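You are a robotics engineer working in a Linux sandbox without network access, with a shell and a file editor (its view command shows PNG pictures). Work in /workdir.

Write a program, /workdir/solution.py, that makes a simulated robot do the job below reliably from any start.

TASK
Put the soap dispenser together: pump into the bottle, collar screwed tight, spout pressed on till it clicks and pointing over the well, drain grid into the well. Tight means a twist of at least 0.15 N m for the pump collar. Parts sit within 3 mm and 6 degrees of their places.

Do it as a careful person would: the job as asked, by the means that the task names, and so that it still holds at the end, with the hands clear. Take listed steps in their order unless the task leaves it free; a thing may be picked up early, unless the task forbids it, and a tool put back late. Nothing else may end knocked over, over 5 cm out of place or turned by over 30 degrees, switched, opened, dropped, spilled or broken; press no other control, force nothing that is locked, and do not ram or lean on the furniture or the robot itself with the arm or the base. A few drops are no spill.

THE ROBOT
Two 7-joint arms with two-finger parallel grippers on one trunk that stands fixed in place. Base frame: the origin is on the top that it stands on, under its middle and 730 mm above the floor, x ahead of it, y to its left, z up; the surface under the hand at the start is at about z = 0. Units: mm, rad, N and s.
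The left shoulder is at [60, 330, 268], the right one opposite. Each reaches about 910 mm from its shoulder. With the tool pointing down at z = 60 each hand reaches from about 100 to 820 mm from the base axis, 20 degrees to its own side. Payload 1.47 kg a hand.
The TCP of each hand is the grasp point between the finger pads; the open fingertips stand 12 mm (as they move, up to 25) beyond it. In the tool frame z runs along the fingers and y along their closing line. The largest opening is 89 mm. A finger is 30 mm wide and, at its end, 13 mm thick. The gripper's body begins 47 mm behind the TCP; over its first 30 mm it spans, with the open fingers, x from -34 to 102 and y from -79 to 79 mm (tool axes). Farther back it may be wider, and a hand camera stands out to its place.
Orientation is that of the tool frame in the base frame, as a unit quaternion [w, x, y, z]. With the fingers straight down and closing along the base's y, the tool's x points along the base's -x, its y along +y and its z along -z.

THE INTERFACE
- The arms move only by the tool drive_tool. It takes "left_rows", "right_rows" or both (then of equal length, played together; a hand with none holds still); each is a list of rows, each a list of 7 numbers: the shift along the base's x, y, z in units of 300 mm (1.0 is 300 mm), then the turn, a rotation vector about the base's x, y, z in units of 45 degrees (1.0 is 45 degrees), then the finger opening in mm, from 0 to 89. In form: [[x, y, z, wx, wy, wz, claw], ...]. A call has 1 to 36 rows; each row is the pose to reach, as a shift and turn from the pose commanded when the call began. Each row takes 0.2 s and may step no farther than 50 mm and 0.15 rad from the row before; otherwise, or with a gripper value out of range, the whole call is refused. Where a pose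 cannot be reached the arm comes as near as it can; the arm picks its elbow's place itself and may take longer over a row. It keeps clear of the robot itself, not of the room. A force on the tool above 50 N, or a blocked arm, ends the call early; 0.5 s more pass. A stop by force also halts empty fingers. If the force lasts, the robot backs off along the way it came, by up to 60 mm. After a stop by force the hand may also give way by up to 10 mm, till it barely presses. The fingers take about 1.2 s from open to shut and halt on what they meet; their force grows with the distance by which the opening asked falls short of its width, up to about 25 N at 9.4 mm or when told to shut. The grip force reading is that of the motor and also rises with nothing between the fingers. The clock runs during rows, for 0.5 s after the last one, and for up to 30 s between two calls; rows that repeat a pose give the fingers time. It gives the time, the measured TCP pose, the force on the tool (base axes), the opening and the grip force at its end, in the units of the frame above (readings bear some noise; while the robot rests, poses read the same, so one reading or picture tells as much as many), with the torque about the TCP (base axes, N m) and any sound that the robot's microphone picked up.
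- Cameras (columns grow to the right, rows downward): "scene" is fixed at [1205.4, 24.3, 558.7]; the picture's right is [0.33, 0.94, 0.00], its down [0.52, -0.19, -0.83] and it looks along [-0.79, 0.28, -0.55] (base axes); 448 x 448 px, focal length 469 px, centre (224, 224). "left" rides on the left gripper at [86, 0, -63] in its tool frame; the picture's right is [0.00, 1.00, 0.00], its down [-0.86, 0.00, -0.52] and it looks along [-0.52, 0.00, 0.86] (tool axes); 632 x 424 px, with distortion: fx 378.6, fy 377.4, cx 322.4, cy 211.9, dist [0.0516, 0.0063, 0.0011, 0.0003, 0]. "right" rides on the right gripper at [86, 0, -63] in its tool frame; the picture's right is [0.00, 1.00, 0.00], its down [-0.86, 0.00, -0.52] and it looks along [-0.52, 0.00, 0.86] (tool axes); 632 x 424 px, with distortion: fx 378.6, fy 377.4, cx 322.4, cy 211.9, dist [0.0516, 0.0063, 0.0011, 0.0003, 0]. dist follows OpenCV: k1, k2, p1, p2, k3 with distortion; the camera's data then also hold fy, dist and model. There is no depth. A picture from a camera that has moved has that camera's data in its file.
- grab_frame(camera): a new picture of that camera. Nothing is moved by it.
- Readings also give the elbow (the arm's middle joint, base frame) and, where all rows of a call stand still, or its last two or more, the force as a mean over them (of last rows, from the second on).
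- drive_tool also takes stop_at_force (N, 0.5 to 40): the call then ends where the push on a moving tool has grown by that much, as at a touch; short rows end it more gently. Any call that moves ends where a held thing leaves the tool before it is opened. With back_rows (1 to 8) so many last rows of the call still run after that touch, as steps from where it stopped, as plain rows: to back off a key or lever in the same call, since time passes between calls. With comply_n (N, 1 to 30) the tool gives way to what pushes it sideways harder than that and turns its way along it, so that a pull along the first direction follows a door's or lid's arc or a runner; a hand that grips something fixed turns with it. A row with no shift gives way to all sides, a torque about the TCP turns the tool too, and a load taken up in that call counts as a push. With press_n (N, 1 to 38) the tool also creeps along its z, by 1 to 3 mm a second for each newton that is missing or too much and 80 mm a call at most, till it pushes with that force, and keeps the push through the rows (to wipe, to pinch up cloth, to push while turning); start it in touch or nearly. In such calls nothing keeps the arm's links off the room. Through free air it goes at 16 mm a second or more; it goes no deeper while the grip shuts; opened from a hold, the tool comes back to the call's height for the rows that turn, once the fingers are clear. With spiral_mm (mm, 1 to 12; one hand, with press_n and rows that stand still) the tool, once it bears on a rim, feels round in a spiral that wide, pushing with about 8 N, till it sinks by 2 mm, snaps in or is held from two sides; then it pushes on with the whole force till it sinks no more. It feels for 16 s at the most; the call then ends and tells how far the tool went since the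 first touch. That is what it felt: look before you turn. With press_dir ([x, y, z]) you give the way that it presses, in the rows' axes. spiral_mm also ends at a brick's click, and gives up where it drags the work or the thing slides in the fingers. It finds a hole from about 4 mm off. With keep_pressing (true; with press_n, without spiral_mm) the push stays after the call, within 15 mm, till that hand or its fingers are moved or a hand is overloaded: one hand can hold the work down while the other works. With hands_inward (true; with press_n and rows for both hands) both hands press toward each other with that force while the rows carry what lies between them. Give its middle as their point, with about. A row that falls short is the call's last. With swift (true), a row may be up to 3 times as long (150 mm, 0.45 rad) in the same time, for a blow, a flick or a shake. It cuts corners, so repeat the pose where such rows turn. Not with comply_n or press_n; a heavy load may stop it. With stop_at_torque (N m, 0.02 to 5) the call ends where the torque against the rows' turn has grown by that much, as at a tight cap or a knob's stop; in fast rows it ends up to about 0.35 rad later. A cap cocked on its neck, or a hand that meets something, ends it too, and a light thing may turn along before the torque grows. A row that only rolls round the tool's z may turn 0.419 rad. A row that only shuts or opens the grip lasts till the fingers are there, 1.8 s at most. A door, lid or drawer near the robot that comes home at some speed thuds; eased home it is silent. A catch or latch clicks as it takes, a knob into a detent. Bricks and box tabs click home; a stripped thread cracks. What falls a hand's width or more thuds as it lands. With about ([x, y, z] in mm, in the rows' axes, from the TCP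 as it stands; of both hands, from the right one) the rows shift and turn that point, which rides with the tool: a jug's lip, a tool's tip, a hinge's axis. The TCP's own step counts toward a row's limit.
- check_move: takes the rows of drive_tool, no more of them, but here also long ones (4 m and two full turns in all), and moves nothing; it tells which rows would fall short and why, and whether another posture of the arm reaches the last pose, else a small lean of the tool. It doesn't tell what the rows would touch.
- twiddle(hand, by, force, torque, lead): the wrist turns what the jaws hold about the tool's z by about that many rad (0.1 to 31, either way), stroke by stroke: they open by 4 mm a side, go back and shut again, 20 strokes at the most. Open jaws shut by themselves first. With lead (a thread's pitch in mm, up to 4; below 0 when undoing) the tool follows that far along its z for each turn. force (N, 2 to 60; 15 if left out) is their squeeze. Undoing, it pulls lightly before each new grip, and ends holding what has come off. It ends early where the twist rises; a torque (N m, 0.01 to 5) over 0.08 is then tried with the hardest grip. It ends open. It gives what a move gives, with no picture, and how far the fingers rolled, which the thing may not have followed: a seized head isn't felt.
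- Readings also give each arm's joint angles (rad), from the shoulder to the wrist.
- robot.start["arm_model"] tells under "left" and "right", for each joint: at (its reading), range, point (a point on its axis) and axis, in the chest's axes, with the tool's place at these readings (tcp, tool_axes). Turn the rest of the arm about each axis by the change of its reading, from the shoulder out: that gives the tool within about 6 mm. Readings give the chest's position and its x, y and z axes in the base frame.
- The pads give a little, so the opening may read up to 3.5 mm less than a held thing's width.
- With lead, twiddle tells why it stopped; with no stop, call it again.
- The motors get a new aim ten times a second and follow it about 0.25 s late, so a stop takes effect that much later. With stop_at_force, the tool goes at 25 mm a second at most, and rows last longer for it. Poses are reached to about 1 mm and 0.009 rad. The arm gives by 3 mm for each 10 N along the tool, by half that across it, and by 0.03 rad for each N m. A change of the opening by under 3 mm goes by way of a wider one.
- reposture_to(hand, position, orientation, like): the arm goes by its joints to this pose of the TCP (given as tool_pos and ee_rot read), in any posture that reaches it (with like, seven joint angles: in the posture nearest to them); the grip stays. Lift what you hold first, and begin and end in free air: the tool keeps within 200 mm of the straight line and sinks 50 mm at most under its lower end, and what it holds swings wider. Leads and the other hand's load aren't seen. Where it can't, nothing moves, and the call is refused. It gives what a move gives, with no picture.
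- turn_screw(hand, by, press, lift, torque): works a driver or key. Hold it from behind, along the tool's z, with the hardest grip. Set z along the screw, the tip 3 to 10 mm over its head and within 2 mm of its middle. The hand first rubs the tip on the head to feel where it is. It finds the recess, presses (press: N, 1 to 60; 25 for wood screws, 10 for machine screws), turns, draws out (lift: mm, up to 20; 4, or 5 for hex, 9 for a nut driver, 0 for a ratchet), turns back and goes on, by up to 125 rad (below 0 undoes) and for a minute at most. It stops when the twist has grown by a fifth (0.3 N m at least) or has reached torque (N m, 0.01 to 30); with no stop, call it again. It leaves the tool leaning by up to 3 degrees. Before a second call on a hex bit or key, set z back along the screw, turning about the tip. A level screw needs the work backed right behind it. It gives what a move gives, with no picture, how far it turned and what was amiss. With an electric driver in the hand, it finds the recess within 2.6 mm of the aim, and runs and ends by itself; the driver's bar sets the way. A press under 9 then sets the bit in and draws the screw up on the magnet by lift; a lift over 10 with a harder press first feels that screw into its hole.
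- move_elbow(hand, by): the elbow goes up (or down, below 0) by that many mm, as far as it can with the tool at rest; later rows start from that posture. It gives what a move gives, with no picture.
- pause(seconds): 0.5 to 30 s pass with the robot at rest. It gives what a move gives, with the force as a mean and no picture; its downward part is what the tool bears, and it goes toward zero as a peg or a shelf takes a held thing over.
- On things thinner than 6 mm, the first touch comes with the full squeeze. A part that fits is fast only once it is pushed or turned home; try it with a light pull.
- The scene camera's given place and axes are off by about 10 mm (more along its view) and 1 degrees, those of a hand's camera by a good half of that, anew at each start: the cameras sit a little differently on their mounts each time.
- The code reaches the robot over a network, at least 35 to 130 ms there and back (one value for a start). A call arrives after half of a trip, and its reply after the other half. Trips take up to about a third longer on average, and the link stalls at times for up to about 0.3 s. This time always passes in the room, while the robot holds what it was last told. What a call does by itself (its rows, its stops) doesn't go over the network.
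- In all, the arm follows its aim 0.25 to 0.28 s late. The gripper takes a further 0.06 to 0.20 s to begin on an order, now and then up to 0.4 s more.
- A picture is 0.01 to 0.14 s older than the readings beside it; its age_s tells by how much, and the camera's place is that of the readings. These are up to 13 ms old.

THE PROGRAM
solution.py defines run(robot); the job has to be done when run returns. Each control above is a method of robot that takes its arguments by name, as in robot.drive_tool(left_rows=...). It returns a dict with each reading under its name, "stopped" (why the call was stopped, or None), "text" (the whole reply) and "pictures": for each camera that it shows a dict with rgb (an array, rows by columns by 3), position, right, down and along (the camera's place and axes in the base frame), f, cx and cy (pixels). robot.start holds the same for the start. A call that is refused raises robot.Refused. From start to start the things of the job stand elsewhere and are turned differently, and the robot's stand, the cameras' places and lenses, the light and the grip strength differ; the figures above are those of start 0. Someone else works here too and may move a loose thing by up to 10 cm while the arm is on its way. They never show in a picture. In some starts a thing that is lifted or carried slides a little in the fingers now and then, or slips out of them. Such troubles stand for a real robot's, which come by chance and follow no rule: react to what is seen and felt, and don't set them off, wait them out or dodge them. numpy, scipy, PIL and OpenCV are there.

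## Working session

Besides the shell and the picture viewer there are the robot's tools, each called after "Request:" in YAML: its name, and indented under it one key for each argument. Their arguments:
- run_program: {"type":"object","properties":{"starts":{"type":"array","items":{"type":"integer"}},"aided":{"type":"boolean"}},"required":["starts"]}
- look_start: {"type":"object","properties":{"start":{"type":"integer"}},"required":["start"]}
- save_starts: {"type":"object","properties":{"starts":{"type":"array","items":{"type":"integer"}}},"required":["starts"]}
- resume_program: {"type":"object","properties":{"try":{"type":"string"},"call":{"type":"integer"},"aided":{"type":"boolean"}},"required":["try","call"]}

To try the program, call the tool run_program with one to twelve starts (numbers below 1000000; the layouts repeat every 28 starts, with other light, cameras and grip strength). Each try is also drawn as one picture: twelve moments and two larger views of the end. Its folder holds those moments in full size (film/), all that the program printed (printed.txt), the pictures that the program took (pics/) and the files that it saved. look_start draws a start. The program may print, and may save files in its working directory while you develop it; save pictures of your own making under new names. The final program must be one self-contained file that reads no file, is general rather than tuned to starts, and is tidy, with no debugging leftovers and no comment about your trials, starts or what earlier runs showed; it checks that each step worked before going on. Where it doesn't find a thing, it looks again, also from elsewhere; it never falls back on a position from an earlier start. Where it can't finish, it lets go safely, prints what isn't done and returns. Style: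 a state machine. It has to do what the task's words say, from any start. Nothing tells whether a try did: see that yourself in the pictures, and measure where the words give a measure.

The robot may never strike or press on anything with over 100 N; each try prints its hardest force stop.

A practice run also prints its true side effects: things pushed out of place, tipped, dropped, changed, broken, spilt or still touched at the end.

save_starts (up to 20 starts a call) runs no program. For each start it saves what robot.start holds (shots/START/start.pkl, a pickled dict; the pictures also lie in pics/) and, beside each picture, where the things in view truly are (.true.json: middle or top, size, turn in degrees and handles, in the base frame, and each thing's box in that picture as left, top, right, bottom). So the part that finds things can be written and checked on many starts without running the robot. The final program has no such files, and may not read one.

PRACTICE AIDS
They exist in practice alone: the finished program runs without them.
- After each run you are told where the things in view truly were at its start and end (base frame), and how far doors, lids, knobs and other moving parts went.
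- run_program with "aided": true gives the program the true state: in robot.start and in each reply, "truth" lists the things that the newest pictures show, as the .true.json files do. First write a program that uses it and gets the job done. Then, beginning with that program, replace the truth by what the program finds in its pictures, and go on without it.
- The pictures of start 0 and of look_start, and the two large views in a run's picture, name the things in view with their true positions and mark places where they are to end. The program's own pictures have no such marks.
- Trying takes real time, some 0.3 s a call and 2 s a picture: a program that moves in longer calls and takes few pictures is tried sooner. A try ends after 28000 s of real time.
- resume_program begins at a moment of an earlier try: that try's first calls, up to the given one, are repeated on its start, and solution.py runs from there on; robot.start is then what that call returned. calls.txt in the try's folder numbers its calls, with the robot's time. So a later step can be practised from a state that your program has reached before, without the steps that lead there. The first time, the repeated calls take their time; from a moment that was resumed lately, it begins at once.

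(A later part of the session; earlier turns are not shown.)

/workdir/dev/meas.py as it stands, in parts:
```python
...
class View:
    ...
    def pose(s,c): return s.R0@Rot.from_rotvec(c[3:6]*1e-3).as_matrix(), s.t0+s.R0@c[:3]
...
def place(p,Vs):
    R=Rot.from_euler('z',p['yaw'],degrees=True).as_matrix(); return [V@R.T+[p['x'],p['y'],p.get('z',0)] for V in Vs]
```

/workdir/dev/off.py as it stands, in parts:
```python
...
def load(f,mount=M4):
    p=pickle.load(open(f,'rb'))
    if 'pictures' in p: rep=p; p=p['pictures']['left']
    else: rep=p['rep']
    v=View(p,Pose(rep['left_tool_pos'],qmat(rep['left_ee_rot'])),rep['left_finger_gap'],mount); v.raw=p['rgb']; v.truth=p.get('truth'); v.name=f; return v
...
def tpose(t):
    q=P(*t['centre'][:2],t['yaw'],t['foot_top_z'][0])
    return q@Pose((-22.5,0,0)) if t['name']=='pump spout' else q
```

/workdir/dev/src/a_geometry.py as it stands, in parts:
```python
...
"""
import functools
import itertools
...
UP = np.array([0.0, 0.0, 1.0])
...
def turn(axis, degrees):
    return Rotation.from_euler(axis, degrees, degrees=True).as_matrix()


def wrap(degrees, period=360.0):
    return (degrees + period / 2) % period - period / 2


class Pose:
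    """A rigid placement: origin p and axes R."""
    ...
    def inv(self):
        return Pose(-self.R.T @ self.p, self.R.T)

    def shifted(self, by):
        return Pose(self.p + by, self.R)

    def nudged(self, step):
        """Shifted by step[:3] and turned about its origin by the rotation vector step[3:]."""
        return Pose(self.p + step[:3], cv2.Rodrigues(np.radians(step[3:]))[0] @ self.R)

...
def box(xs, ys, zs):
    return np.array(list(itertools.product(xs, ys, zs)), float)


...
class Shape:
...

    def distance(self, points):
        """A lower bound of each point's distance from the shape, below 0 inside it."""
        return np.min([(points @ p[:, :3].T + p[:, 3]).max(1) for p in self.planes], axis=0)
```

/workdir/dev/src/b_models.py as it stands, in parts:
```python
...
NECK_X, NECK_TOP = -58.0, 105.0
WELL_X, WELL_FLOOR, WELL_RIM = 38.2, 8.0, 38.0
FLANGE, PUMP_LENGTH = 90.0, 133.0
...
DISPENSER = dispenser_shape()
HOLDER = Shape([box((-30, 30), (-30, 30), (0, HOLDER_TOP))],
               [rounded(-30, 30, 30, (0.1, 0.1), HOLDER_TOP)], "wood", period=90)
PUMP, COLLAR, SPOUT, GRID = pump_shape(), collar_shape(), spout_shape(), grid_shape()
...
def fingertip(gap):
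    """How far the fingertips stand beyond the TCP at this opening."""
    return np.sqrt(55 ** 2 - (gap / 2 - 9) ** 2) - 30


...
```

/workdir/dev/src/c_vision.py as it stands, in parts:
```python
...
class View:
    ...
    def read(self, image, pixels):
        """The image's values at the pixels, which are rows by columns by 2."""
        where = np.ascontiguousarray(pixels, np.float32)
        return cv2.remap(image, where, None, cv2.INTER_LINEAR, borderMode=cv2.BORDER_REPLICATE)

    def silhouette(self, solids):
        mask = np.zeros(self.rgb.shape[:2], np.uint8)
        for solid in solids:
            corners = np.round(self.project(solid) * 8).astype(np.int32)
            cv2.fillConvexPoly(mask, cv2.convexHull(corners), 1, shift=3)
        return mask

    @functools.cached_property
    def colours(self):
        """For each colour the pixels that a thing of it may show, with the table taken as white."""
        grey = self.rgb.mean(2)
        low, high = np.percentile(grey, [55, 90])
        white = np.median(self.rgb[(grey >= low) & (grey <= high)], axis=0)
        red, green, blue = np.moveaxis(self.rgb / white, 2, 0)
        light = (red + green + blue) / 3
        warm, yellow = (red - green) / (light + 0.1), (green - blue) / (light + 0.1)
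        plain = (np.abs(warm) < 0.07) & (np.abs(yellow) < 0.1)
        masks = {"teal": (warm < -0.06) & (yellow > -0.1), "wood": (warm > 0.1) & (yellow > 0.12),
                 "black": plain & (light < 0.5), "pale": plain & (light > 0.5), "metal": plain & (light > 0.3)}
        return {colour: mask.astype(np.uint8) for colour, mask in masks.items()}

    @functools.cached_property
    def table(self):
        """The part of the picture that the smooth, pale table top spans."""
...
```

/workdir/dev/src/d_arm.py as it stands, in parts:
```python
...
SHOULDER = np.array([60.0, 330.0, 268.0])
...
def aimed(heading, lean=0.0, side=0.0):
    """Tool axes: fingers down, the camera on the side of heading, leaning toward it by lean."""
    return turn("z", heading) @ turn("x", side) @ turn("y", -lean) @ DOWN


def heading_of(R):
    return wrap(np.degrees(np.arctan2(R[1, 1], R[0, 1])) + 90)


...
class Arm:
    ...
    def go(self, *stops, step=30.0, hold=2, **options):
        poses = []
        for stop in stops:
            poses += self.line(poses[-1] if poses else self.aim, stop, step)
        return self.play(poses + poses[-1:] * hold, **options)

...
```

View /workdir/dev/a.png

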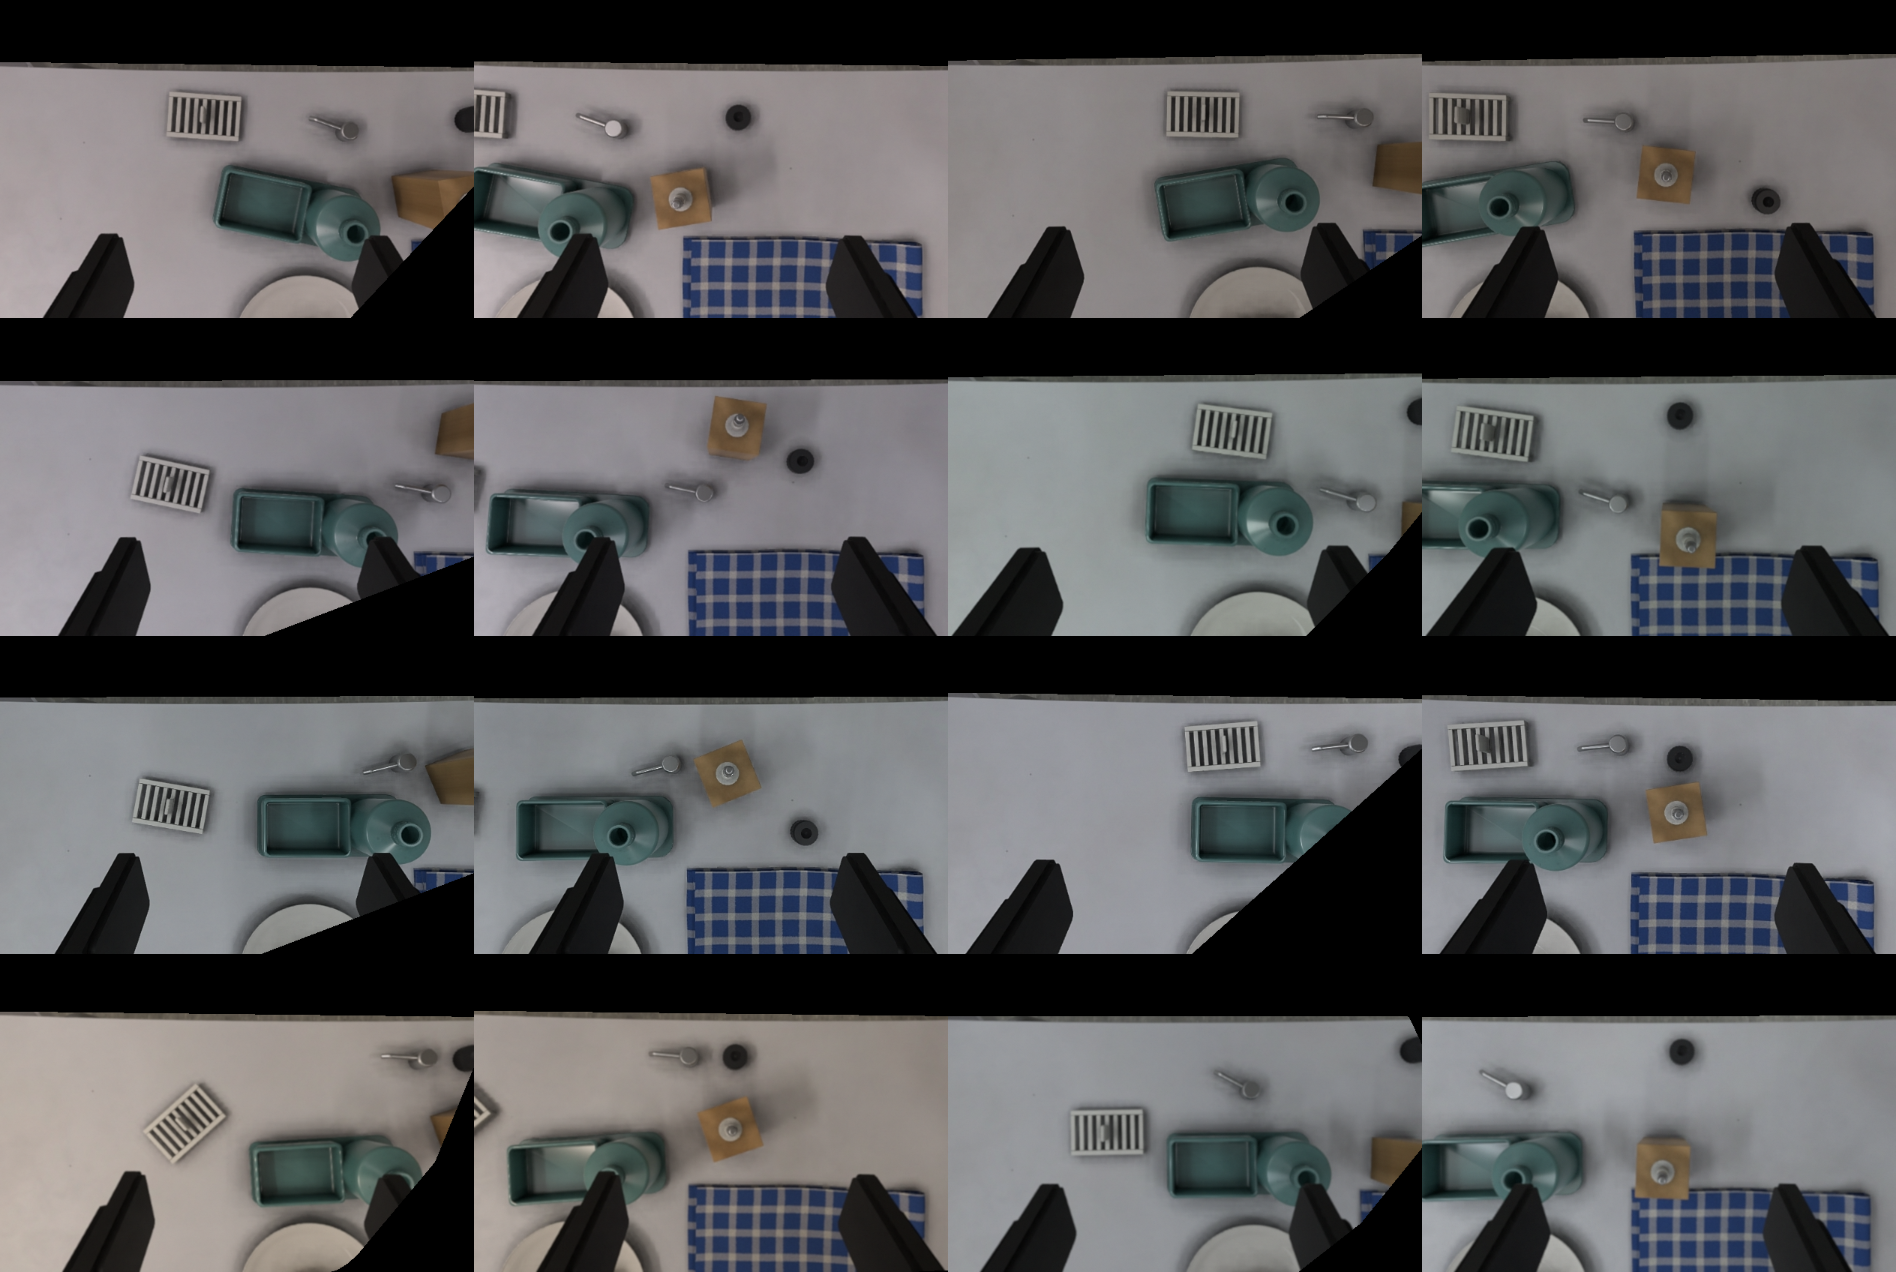

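```bash
cd /workdir; python - <<'EOF'
s=open('dev/src/a_geometry.py').read()
s=s.replace('''    def distance(self, points):
        """A lower bound of each point's distance from the shape, below 0 inside it."""
        return np.min([(points @ p[:, :3].T + p[:, 3]).max(1) for p in self.planes], axis=0)
''','''    @functools.cached_property
    def cloud(self):
        """Points spread over its surface."""
        spans = [np.linspace(low, high, int((high - low) / 5) + 2)
                 for low, high in zip(self.corners.min(0), self.corners.max(0))]
        points = box(*spans)
        height = np.min([(points @ p[:, :3].T + p[:, 3]).max(1) for p in self.planes], axis=0)
        return np.vstack([points[(height > -4) & (height < 1)], self.corners[::3]])
''')
open('dev/src/a_geometry.py','w').write(s)
EOF
cat > dev/src/e_plan.py <<'EOF'

# ---------------------------------------------------------------------------- planning

STRETCH = 640.0
HAND_BOXES = [((-34, 34), (-52, 52), (-80, -47)), ((-38, 38), (-52, 52), (-185, -80)),
              ((-60, 60), (-60, 60), (-300, -185)), ((-57, -30), (-16, 16), (-124, -80)),
              ((72, 111), (-23, 23), (-105, -62)), ((30, 95), (-23, 23), (-130, -85)),
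              ((-8, 8), (-88, 88), (-92, -42))]


@dataclasses.dataclass(frozen=True, eq=False)
class Part:
    """A part to be fitted, and how it is held and put in its place."""

    name: str
    shape: Shape
    seat: Pose          # its place when let go, in the dispenser's frame
    entry: float        # how far above that place it first may touch
    floor: float        # the height on it that the fingertips stay above
    width: float
    lift: float
    lean: float         # the hand's preferred lean
    skews: tuple        # how far the closing line may turn from its y; () if it is round


PARTS = (
    Part("pump", PUMP, Pose((NECK_X, 0, NECK_TOP - FLANGE)), FLANGE, FLANGE + 2, 14, 112, 8, ()),
    Part("collar", COLLAR, Pose((NECK_X, 0, 103)), 45, 0, 36, 45, 0, ()),
    Part("spout", SPOUT, Pose((NECK_X, 0, 138)), 10, 0, 26, 45, 0, (0, -12, 12, -22, 22)),
    Part("grid", GRID, Pose((WELL_X, 0, WELL_FLOOR)), 30, 10.3, 22, 50, -20, (0,)),
)


def stretch(tool):
    """How far the wrist is from the shoulder with the tool so."""
    flange = tool @ (0, 0, -247) - SHOULDER
    along = flange @ tool.R[:, 2]
    return np.hypot(along, np.sqrt(flange @ flange - along ** 2) - 76)


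def azimuth(point):
    return np.degrees(np.arctan2(*(point - SHOULDER)[1::-1]))


def within_reach(tool):
    """The pose, with the fingers leaning outward as far as is needed to reach it."""
    axis = turn("z", azimuth(tool.p)) @ [0, -2, 0]
    for _ in range(25):
        if stretch(tool) > STRETCH - 10:
            tool = tool.nudged(np.r_[0, 0, 0, axis])
    return tool


def clearance(tool, opening, cloud):
    """The hand's distance from the nearest point of the cloud or, but for its fingers, the table."""
    inner = opening / 2
    fingers = [((-16, 16), (inner, inner + 14), (-30, fingertip(opening))),
               ((-16, 16), (inner, inner + 31), (-60, fingertip(opening) - 45))]
    boxes = np.array(HAND_BOXES + fingers, float)
    local = tool.inv() @ cloud[np.linalg.norm(cloud - tool.p, axis=1) < 260]
    local[:, 1] = np.abs(local[:, 1])
    beyond = np.maximum(np.maximum(boxes[:, None, :, 0] - local, local - boxes[:, None, :, 1]), 0)
    lowest = min((tool @ box(*b))[:, 2].min() for b in HAND_BOXES)
    return min(np.sqrt((beyond ** 2).sum(2).min(initial=1e4)), lowest)


def strain(tools, opening, cloud):
    """How awkward these poses of the tool are; infinite if one can't be taken."""
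    reach = max(stretch(tool) for tool in tools)
    roll = max(abs(wrap(heading_of(tool.R) - azimuth(tool.p))) for tool in tools)
    if reach > STRETCH or roll > 140:
        return np.inf
    room = min(clearance(tool, opening, cloud) for tool in tools)
    if room < 3:
        return np.inf
    return max(reach - STRETCH + 20, 0) + max(roll - 100, 0) / 2 + roll / 20 + 3 * max(16 - room, 0)


def grasp_pose(part, pose, heading, lean, side=0.0):
    """The tool's pose for holding an upright part as low as the fingertips may go."""
    R = aimed(heading, lean, side)
    rise = 2.5 + 8 * abs(R[2, 2]) + 16 * abs(R[2, 0]) + (part.width / 2 + 7) * abs(R[2, 1])
    point = pose @ (0, 0, part.floor + rise)
    return Pose(point - (fingertip(part.width) - 8) * R[:, 2], R)


def grasps(part, pose):
    """Poses of the tool that hold the part, each with its cost."""
    if part.skews:
        headings = [(pose.yaw + half + skew, abs(skew) + half / 20) for half in (0, 180) for skew in part.skews]
    else:
        headings = [(heading, 0) for heading in range(-150, 151, 10)]
    sides = (0, -3, 3, -6, 6) if part.skews else (0,)
    for (heading, cost), lean, side in itertools.product(headings, range(-32, 33, 4), sides):
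        yield cost + abs(lean - part.lean) + 6 * abs(side), grasp_pose(part, pose, heading, lean, side)


def best_seat(part, grip, dispenser, cloud):
    """The part's place, turned as suits the hand that holds it so, and the cost of that."""
    yaws = np.arange(0, 360, part.shape.period or 15)
    options = []
    for yaw in yaws:
        seat = dispenser @ part.seat @ Pose(R=turn("z", yaw))
        tool = seat @ grip.inv()
        options.append((strain([tool, tool.shifted((part.entry + 10) * UP)], part.width + 14, cloud), seat))
    return min(options, key=lambda option: option[0])


def best_grasp(part, pose, dispenser, cloud):
    """The easiest pose of the tool from which the part can be lifted and fitted, or None."""
    best, lowest = None, np.inf
    for cost, tool in sorted(grasps(part, pose), key=lambda option: option[0]):
        if cost >= lowest:
            break
        cost += strain([tool.shifted(z * UP) for z in np.linspace(0, part.lift, 4)], part.width + 22, cloud)
        if cost < lowest:
            cost += best_seat(part, tool.inv() @ pose, dispenser, cloud)[0]
        if cost < lowest:
            best, lowest = tool, cost
    return best

EOF
sed -i 's/^import functools/import dataclasses\nimport functools/' dev/src/a_geometry.py
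cat >> dev/off.py <<'EOF'
def layout(s):
    T={}
    for c in ('scene','left','right'):
        for t in json.load(open(f'shots/{s}/pics/000_{c}.true.json'))['things']: T[t['name']]=t
    return T
def lean_of(R): return np.degrees(np.arcsin(R[2,0]))
EOF
cat > dev/t9.py <<'EOF'
exec(open('dev/off.py').read())
for s in range(28):
    T=layout(s)
    try: W={n:(sh,tpose(T[k])) for n,k,sh in (('d','soap dispenser',DISPENSER),('h','pump holder',HOLDER),('pump','soap pump',PUMP),('collar','pump collar',COLLAR),('spout','pump spout',SPOUT),('grid','drain grid',GRID))}
    except KeyError as e: print(s,'missing',e); continue
    row=[]; t0=time.time()
    for part in PARTS:
        cloud=np.vstack([p@sh.cloud for n,(sh,p) in W.items() if n!=part.name]); pose=W[part.name][1]
        g=best_grasp(part,pose,W['d'][1],cloud)
        if g is None: row.append('%s NONE %s'%(part.name,pose.p))
        else:
            c,seat=best_seat(part,g.inv()@pose,W['d'][1],cloud); tl=seat@pose.inv()@g
            row.append('%s h%4.0f l%3.0f s%2.0f r%3.0f c%2.0f>%2.0f'%(part.name[0],heading_of(g.R),lean_of(g.R),np.degrees(g.R[2,1]),stretch(g.shifted(part.lift*UP)),min(99,clearance(g,part.width+22,cloud)),clearance(tl,part.width+14,cloud)))
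        W[part.name]=(part.shape,W['d'][1]@part.seat)
    print(s,' | '.join(row),'%.1fs'%(time.time()-t0))
EOF
python dev/t9.py
```

```text
Still running in the background as job /tmp/bash_jobs.1000/eb512cc239e6 (pid 2196).
```

```bash
J=/tmp/bash_jobs.1000/eb512cc239e6; kill -- -$(cat $J/pid); cat $J/stdout $J/stderr; cd /workdir; cat > dev/t10.py <<'EOF'
exec(open('dev/off.py').read())
for sh in (DISPENSER,HOLDER,PUMP,COLLAR,SPOUT,GRID):
    t=time.time(); print(len(sh.cloud),[len(p) for p in sh.planes],time.time()-t,flush=True)
cloud=np.vstack([DISPENSER.cloud,HOLDER.cloud])+[600,300,0]
t=time.time(); print(clearance(Pose((600,240,130),aimed(0)),40,cloud),time.time()-t)
print(stretch(Pose((600,240,130),aimed(0))))
EOF
timeout 60 python dev/t10.py
```

```text
4076 [50, 74, 146, 50] 0.27754998207092285
1383 [6] 0.0034961700439453125
388 [50, 98, 50, 50, 50, 98] 0.003828287124633789
234 [98] 0.0006544589996337891
227 [98, 18, 18] 0.0012500286102294922
730 [6, 6] 0.0029544830322265625
10.111225658770081 0.005316019058227539
483.88511920239944
```

```bash
cd /workdir; python - <<'EOF'
s=open('dev/src/e_plan.py').read()
a=s.index('def clearance('); b=s.index('def strain(')
s=s[:a]+'''def clearance(tool, opening, cloud):
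    """The hand's distance, up to 20, from the cloud and, but for its fingers, from the table."""
    inner = opening / 2
    fingers = [((-16, 16), (inner, inner + 14), (-30, fingertip(opening))),
               ((-16, 16), (inner, inner + 31), (-60, fingertip(opening) - 45))]
    low, high = np.moveaxis(np.array(HAND_BOXES + fingers, float), 2, 0)
    local = tool.inv() @ cloud
    local[:, 1] = np.abs(local[:, 1])
    local = local[((local > low.min(0) - 20) & (local < high.max(0) + 20)).all(1), None]
    beyond = np.maximum(np.maximum(low - local, local - high), 0)
    return min(np.sqrt(np.einsum("ijk,ijk->ij", beyond, beyond).min(initial=400)), (tool @ HAND_CORNERS)[:, 2].min())


'''+s[b:]
s=s.replace('''              ((-8, 8), (-88, 88), (-92, -42))]
''','''              ((-8, 8), (-88, 88), (-92, -42))]
HAND_CORNERS = np.vstack([box(*b) for b in HAND_BOXES])
''')
s=s.replace('''    best, lowest = None, np.inf
''','''    best, lowest, seat_costs = None, np.inf, {}
''')
s=s.replace('''            cost += best_seat(part, tool.inv() @ pose, dispenser, cloud)[0]
''','''            grip = tool.inv() @ pose
            key = tuple(np.round(grip.R[:, 2] if part.shape.period == 0 else grip.R.ravel(), 2))
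            if key not in seat_costs:
                seat_costs[key] = best_seat(part, grip, dispenser, cloud)[0]
            cost += seat_costs[key]
''')
open('dev/src/e_plan.py','w').write(s)
s=open('dev/src/a_geometry.py').read()
s=s.replace("int((high - low) / 5) + 2","int((high - low) / 7) + 2").replace("height > -4","height > -6")
open('dev/src/a_geometry.py','w').write(s)
EOF
timeout 400 python -u dev/t9.py
```

```text
0 p h -20 l  8 s 0 r532 c 5> 7 | c h -10 l  8 s 0 r616 c19>12 | s h  49 l  0 s 0 r591 c17>15 | grid NONE [739. 443.   0.] 1.8s
1 p h -20 l  8 s 0 r563 c 5> 7 | c h -30 l  0 s 0 r589 c20>12 | s h  86 l-16 s 0 r601 c17>16 | grid NONE [732. 372.   0.] 2.6s
2 p h -10 l 12 s 0 r620 c 6> 7 | c h  20 l 12 s 0 r615 c17>12 | s h -90 l 20 s 0 r527 c 4>16 | grid NONE [664. 497.   0.] 3.8s
3 p h -30 l  8 s 0 r533 c 5> 7 | c h -20 l 12 s 0 r615 c20>12 | s h  60 l -4 s 0 r534 c18>16 | grid NONE [734. 332.   0.] 1.8s
4 p h -20 l  8 s 0 r545 c 5> 7 | c h -60 l -4 s 0 r611 c17>12 | s h 101 l  0 s 0 r622 c18>15 | grid NONE [750. 424.   0.] 1.8s
5 p h -20 l  8 s 0 r604 c 5> 7 | c h -20 l  0 s 0 r586 c20>12 | s h 104 l -4 s-6 r619 c 3>15 | grid NONE [656. 495.   0.] 3.9s
6 p h -30 l  8 s 0 r571 c 5> 7 | collar NONE [729.  80.   0.] | s h  97 l -8 s 0 r619 c20>16 | grid NONE [743. 345.   0.] 2.1s
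7 p h -20 l  8 s 0 r565 c 5> 7 | c h -20 l  8 s 0 r625 c 4>12 | s h  86 l -8 s 0 r633 c20>16 | grid NONE [655. 480.   0.] 2.0s
8 p h -20 l 12 s 0 r617 c 5> 7 | c h -20 l  0 s 0 r566 c17>12 | s h -45 l 20 s 0 r567 c16>16 | grid NONE [601. 501.   0.] 1.7s
9 p h -20 l  8 s 0 r532 c 5> 7 | c h -20 l  4 s 0 r612 c20>12 | s h -56 l -4 s 0 r614 c16>16 | grid NONE [642. 495.   0.] 2.9s
10 p h -20 l  8 s 0 r562 c 5> 7 | c h -90 l-12 s 0 r584 c19>12 | s h  94 l-16 s 0 r621 c 9>16 | grid NONE [733. 322.   0.] 3.0s
11 p h -20 l  8 s 0 r562 c 5> 7 | c h -30 l  4 s 0 r618 c20>12 | s h -52 l  0 s 0 r591 c20>15 | grid NONE [712. 483.   0.] 1.6s
12 p h -30 l  8 s 0 r547 c 5> 7 | c h -30 l 12 s 0 r608 c18>12 | s h -77 l 16 s 0 r623 c20>16 | grid NONE [605. 516.   0.] 1.8s
13 p h -30 l  8 s 0 r551 c 5> 7 | c h -60 l  0 s 0 r601 c15>12 | s h -46 l  0 s 0 r604 c20>15 | grid NONE [730. 389.   0.] 2.2s
14 p h -20 l  8 s 0 r569 c 5> 7 | c h -40 l  8 s 0 r635 c 7>12 | s h -74 l  8 s 0 r586 c17>16 | grid NONE [684. 506.   0.] 1.8s
15 p h -20 l  8 s 0 r614 c 5> 7 | c h -30 l  0 s 0 r579 c20>12 | s h  59 l 24 s 0 r523 c17>16 | grid NONE [661. 479.   0.] 2.7s
16 p h -20 l  8 s 0 r596 c 5> 7 | c h-100 l -4 s 0 r638 c16>12 | s h  87 l -4 s 0 r628 c19>16 | grid NONE [602. 469.   0.] 2.1s
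17 p h -10 l  8 s 0 r526 c 5> 7 | c h -80 l  0 s 0 r513 c16>12 | s h -73 l  0 s 0 r637 c 5>15 | grid NONE [717. 375.   0.] 2.7s
18 p h -20 l  8 s 0 r552 c 5> 7 | c h -30 l 12 s 0 r614 c20>12 | s h  88 l  0 s 0 r556 c16>15 | grid NONE [711. 429.   0.] 1.8s
19 p h -20 l  8 s 0 r620 c 5> 7 | c h -60 l  0 s 0 r623 c19>12 | s h  92 l-12 s 0 r584 c11>16 | grid NONE [664. 503.   0.] 2.1s
20 p h -20 l  8 s 0 r572 c 5> 7 | c h -10 l  0 s 0 r560 c20>12 | s h  86 l  4 s 0 r580 c16>16 | grid NONE [741. 404.   0.] 1.7s
21 p h -20 l  8 s 0 r567 c 5> 7 | c h   0 l  4 s 0 r632 c 7>12 | s h  78 l  0 s 0 r619 c20>15 | grid NONE [724. 364.   0.] 2.0s
22 missing 'pump holder'
23 p h -20 l  8 s 0 r567 c 5> 7 | c h -60 l  0 s 0 r585 c20>12 | s h  83 l  0 s 0 r594 c19>15 | grid NONE [715. 357.   0.] 2.0s
24 p h -20 l  8 s 0 r550 c 5> 7 | c h -30 l 12 s 0 r621 c18>12 | s h  69 l-12 s 0 r608 c19>16 | grid NONE [721. 493.   0.] 2.1s
25 p h -10 l  8 s 0 r535 c 5> 7 | c h -30 l  0 s 0 r618 c20>12 | s h  48 l -8 s 0 r588 c15>16 | grid NONE [721. 447.   0.] 2.5s
26 p h -20 l  8 s 0 r511 c 5> 7 | c h -20 l  8 s 0 r622 c20>12 | s h  82 l-20 s 0 r577 c 9>16 | grid NONE [741. 450.   0.] 3.5s
27 p h -20 l  8 s 0 r585 c 5> 7 | c h -60 l  0 s 0 r600 c16>12 | s h  80 l-20 s 0 r582 c13>16 | grid NONE [735. 358.   0.] 4.3s
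```

```bash
cd /workdir; python - <<'EOF'
s=open('dev/src/e_plan.py').read()
s=s.replace("STRETCH = 640.0","STRETCH = 643.0")
s=s.replace("HAND_BOXES = [((-34, 34), (-52, 52), (-80, -47)), ((-38, 38), (-52, 52), (-185, -80)),","HAND_BOXES = [((-29, 29), (-52, 52), (-62, -47)), ((-35, 35), (-52, 52), (-80, -62)),\n              ((-38, 38), (-52, 52), (-185, -80)),")
s=s.replace("14, 112, 8","14, 102, 8").replace("36, 45, 0, ()","36, 12, 0, ()").replace("26, 45, 0, (0","26, 12, 0, (0").replace("22, 50, -20","22, 12, -20")
s=s.replace("STRETCH - 10","STRETCH - 8")
s=s.replace("def grasp_pose(part, pose, heading, lean, side=0.0):","def grasp_pose(part, pose, heading, lean, side=0.0, offset=0.0):")
s=s.replace("rise = 2.5 + 8 * abs(R[2, 2]) + 16 * abs(R[2, 0]) +","rise = 2.5 + 8 * abs(R[2, 2]) + 16 * abs(R[2, 0]) + offset * R[2, 0] +")
s=s.replace("return Pose(point - (fingertip(part.width) - 8) * R[:, 2], R)","return Pose(point - R @ (offset, 0, fingertip(part.width) - 8), R)")
s=s.replace('''    for (heading, cost), lean, side in itertools.product(headings, range(-32, 33, 4), sides):
        yield cost + abs(lean - part.lean) + 6 * abs(side), grasp_pose(part, pose, heading, lean, side)
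''','''    for (heading, cost), lean, side, offset in itertools.product(headings, range(-32, 33, 4), sides, (0, -6, 6)):
        yield (cost + abs(lean - part.lean) + 6 * abs(side) + 3 * abs(offset),
               grasp_pose(part, pose, heading, lean, side, offset))


def way_out(part, tool):
    """The poses by which the hand comes to a grasp, from the grasp upward."""
    straight = [tool, tool.shifted(part.lift * UP)]
    return straight + [within_reach(straight[1].shifted(z * UP)) for z in (25, 60)]


def way_in(part, tool, dispenser):
    """The poses by which the held part comes to its place, from that place upward."""
    hover = tool.shifted((part.entry + 10) * UP)
    if part.shape is not GRID:
        return [tool, hover]
    past_nozzle = hover.shifted(dispenser.R @ (35, 0, 15))
    return [tool, hover, past_nozzle]
''')
s=s.replace("strain([tool, tool.shifted((part.entry + 10) * UP)], part.width + 14, cloud)","strain(way_in(part, tool, dispenser), part.width + 12, cloud)")
s=s.replace("strain([tool.shifted(z * UP) for z in np.linspace(0, part.lift, 4)], part.width + 22, cloud)","strain(way_out(part, tool), part.width + 22, cloud)")
s=s.replace('''def stretch(tool):''','''def cloud_of(things):
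    """Points on all these things, each a shape and its pose; the well is hollow."""
    clouds = []
    for shape, pose in things:
        points = shape.cloud
        if shape is DISPENSER:
            points = points[(np.abs(points - (WELL_X, 0, WELL_RIM)) > (54, 35, WELL_RIM - WELL_FLOOR)).any(1)]
        clouds.append(pose @ points)
    return np.vstack(clouds)


def stretch(tool):''')
open('dev/src/e_plan.py','w').write(s)
s=open('dev/t9.py').read()
s=s.replace("np.vstack([p@sh.cloud for n,(sh,p) in W.items() if n!=part.name])","cloud_of([x for n,x in W.items() if n!=part.name])").replace("part.width+14","part.width+12")
open('dev/t9.py','w').write(s)
EOF
timeout 500 python -u dev/t9.py | cut -c31-
```

```text
 | c h -10 l  8 s 0 r614 c19>11 | s h  49 l  0 s 0 r589 c17>14 | g h -93 l-20 s 0 r599 c20> 7 5.6s
 | c h -30 l  0 s 0 r587 c20>11 | s h  86 l-12 s 0 r601 c15>15 | g h  88 l-20 s 0 r613 c20> 7 4.3s
 | c h  20 l 12 s 0 r613 c18>11 | s h -80 l 20 s 0 r511 c11>15 | g h  78 l-20 s 0 r599 c20> 7 10.4s
 | c h -20 l 12 s 0 r614 c20>11 | s h  60 l -4 s 0 r531 c18>15 | g h  82 l-20 s 0 r617 c20> 7 4.7s
 | c h -60 l -4 s 0 r609 c17>11 | s h 101 l  0 s 0 r620 c18>14 | g h  95 l-20 s 0 r631 c20> 7 4.7s
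 | c h -20 l  0 s 0 r585 c20>11 | s h 104 l -4 s-3 r605 c 3>14 | g h  80 l-20 s 0 r588 c20> 7 13.1s
 | c h  10 l  0 s 0 r638 c 4>11 | s h  97 l -8 s 0 r617 c20>15 | g h  95 l-20 s 0 r608 c20> 7 8.2s
 | c h -30 l  4 s 0 r642 c 8>11 | s h  86 l -4 s 0 r634 c19>15 | g h -47 l-20 s 0 r588 c20> 7 7.7s
 | c h -20 l  0 s 0 r564 c17>11 | s h -45 l 16 s 0 r580 c16>15 | g h  72 l-20 s 0 r551 c20> 7 4.8s
 | c h -20 l  4 s 0 r610 c20>11 | s h -56 l -4 s 0 r612 c16>15 | g h 103 l-20 s 0 r541 c20> 7 5.3s
6 | c h -90 l -8 s 0 r573 c15>11 | s h  94 l-16 s 0 r620 c 9>15 | g h 106 l-20 s 0 r577 c20> 7 9.0s
6 | c h -30 l  4 s 0 r616 c20>11 | s h -52 l  0 s 0 r589 c20>14 | g h  69 l-16 s 0 r639 c20> 7 5.5s
6 | c h -30 l 12 s 0 r607 c18>11 | s h -77 l 16 s 0 r622 c20>15 | g h  83 l-20 s 0 r547 c20> 7 6.0s
6 | c h -60 l -4 s 0 r616 c20>11 | s h -46 l  0 s 0 r602 c20>14 | g h  98 l-20 s 0 r598 c20> 7 5.8s
6 | c h -40 l  8 s 0 r633 c 7>11 | s h -74 l  8 s 0 r585 c18>15 | g h 116 l-20 s 0 r563 c20> 7 8.0s
7 | c h -30 l  0 s 0 r577 c20>11 | s h  59 l 24 s 0 r522 c17>15 | g h 110 l-20 s 0 r541 c20> 7 6.9s
6 | c h-100 l -4 s 0 r636 c16>11 | s h  87 l -4 s 0 r626 c19>15 | g h  90 l-20 s 0 r514 c20> 7 6.6s
6 | c h -80 l  0 s 0 r510 c16>11 | s h -73 l  0 s 0 r635 c 5>14 | g h 110 l-20 s 0 r564 c20> 7 8.2s
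6 | c h -30 l 12 s 0 r613 c20>11 | s h  88 l  0 s 0 r554 c16>14 | g h  79 l-20 s 0 r620 c20> 7 5.0s
7 | c h -60 l  0 s 0 r621 c19>11 | s h  92 l-12 s 0 r582 c11>15 | g h 108 l-20 s 0 r556 c20> 7 5.8s
6 | c h -10 l  0 s 0 r558 c20>11 | s h  86 l  0 s 0 r575 c16>14 | g h  94 l-20 s 0 r619 c20> 7 5.9s
6 | c h   0 l  4 s 0 r630 c 6>11 | s h  78 l  0 s 0 r617 c20>14 | g h  69 l-16 s 0 r623 c20> 7 7.9s

6 | c h -60 l  0 s 0 r583 c20>11 | s h  83 l  0 s 0 r592 c19>14 | g h  86 l-20 s 0 r596 c20> 7 4.6s
6 | c h -30 l 12 s 0 r620 c18>11 | s h  69 l -8 s 0 r604 c15>15 | g h  94 l-16 s 0 r622 c20> 7 5.0s
6 | c h -30 l  0 s 0 r617 c20>11 | s h  48 l -8 s 0 r586 c15>15 | g h 114 l-20 s 0 r580 c20> 7 5.2s
6 | c h -20 l  8 s 0 r621 c20>11 | s h  82 l-16 s 0 r574 c11>15 | g h -90 l-20 s 0 r606 c20> 7 8.3s
6 | c h -70 l  0 s 0 r598 c20>11 | s h  80 l-20 s 0 r581 c13>15 | g h 111 l-20 s 0 r577 c20> 7 8.2s
```

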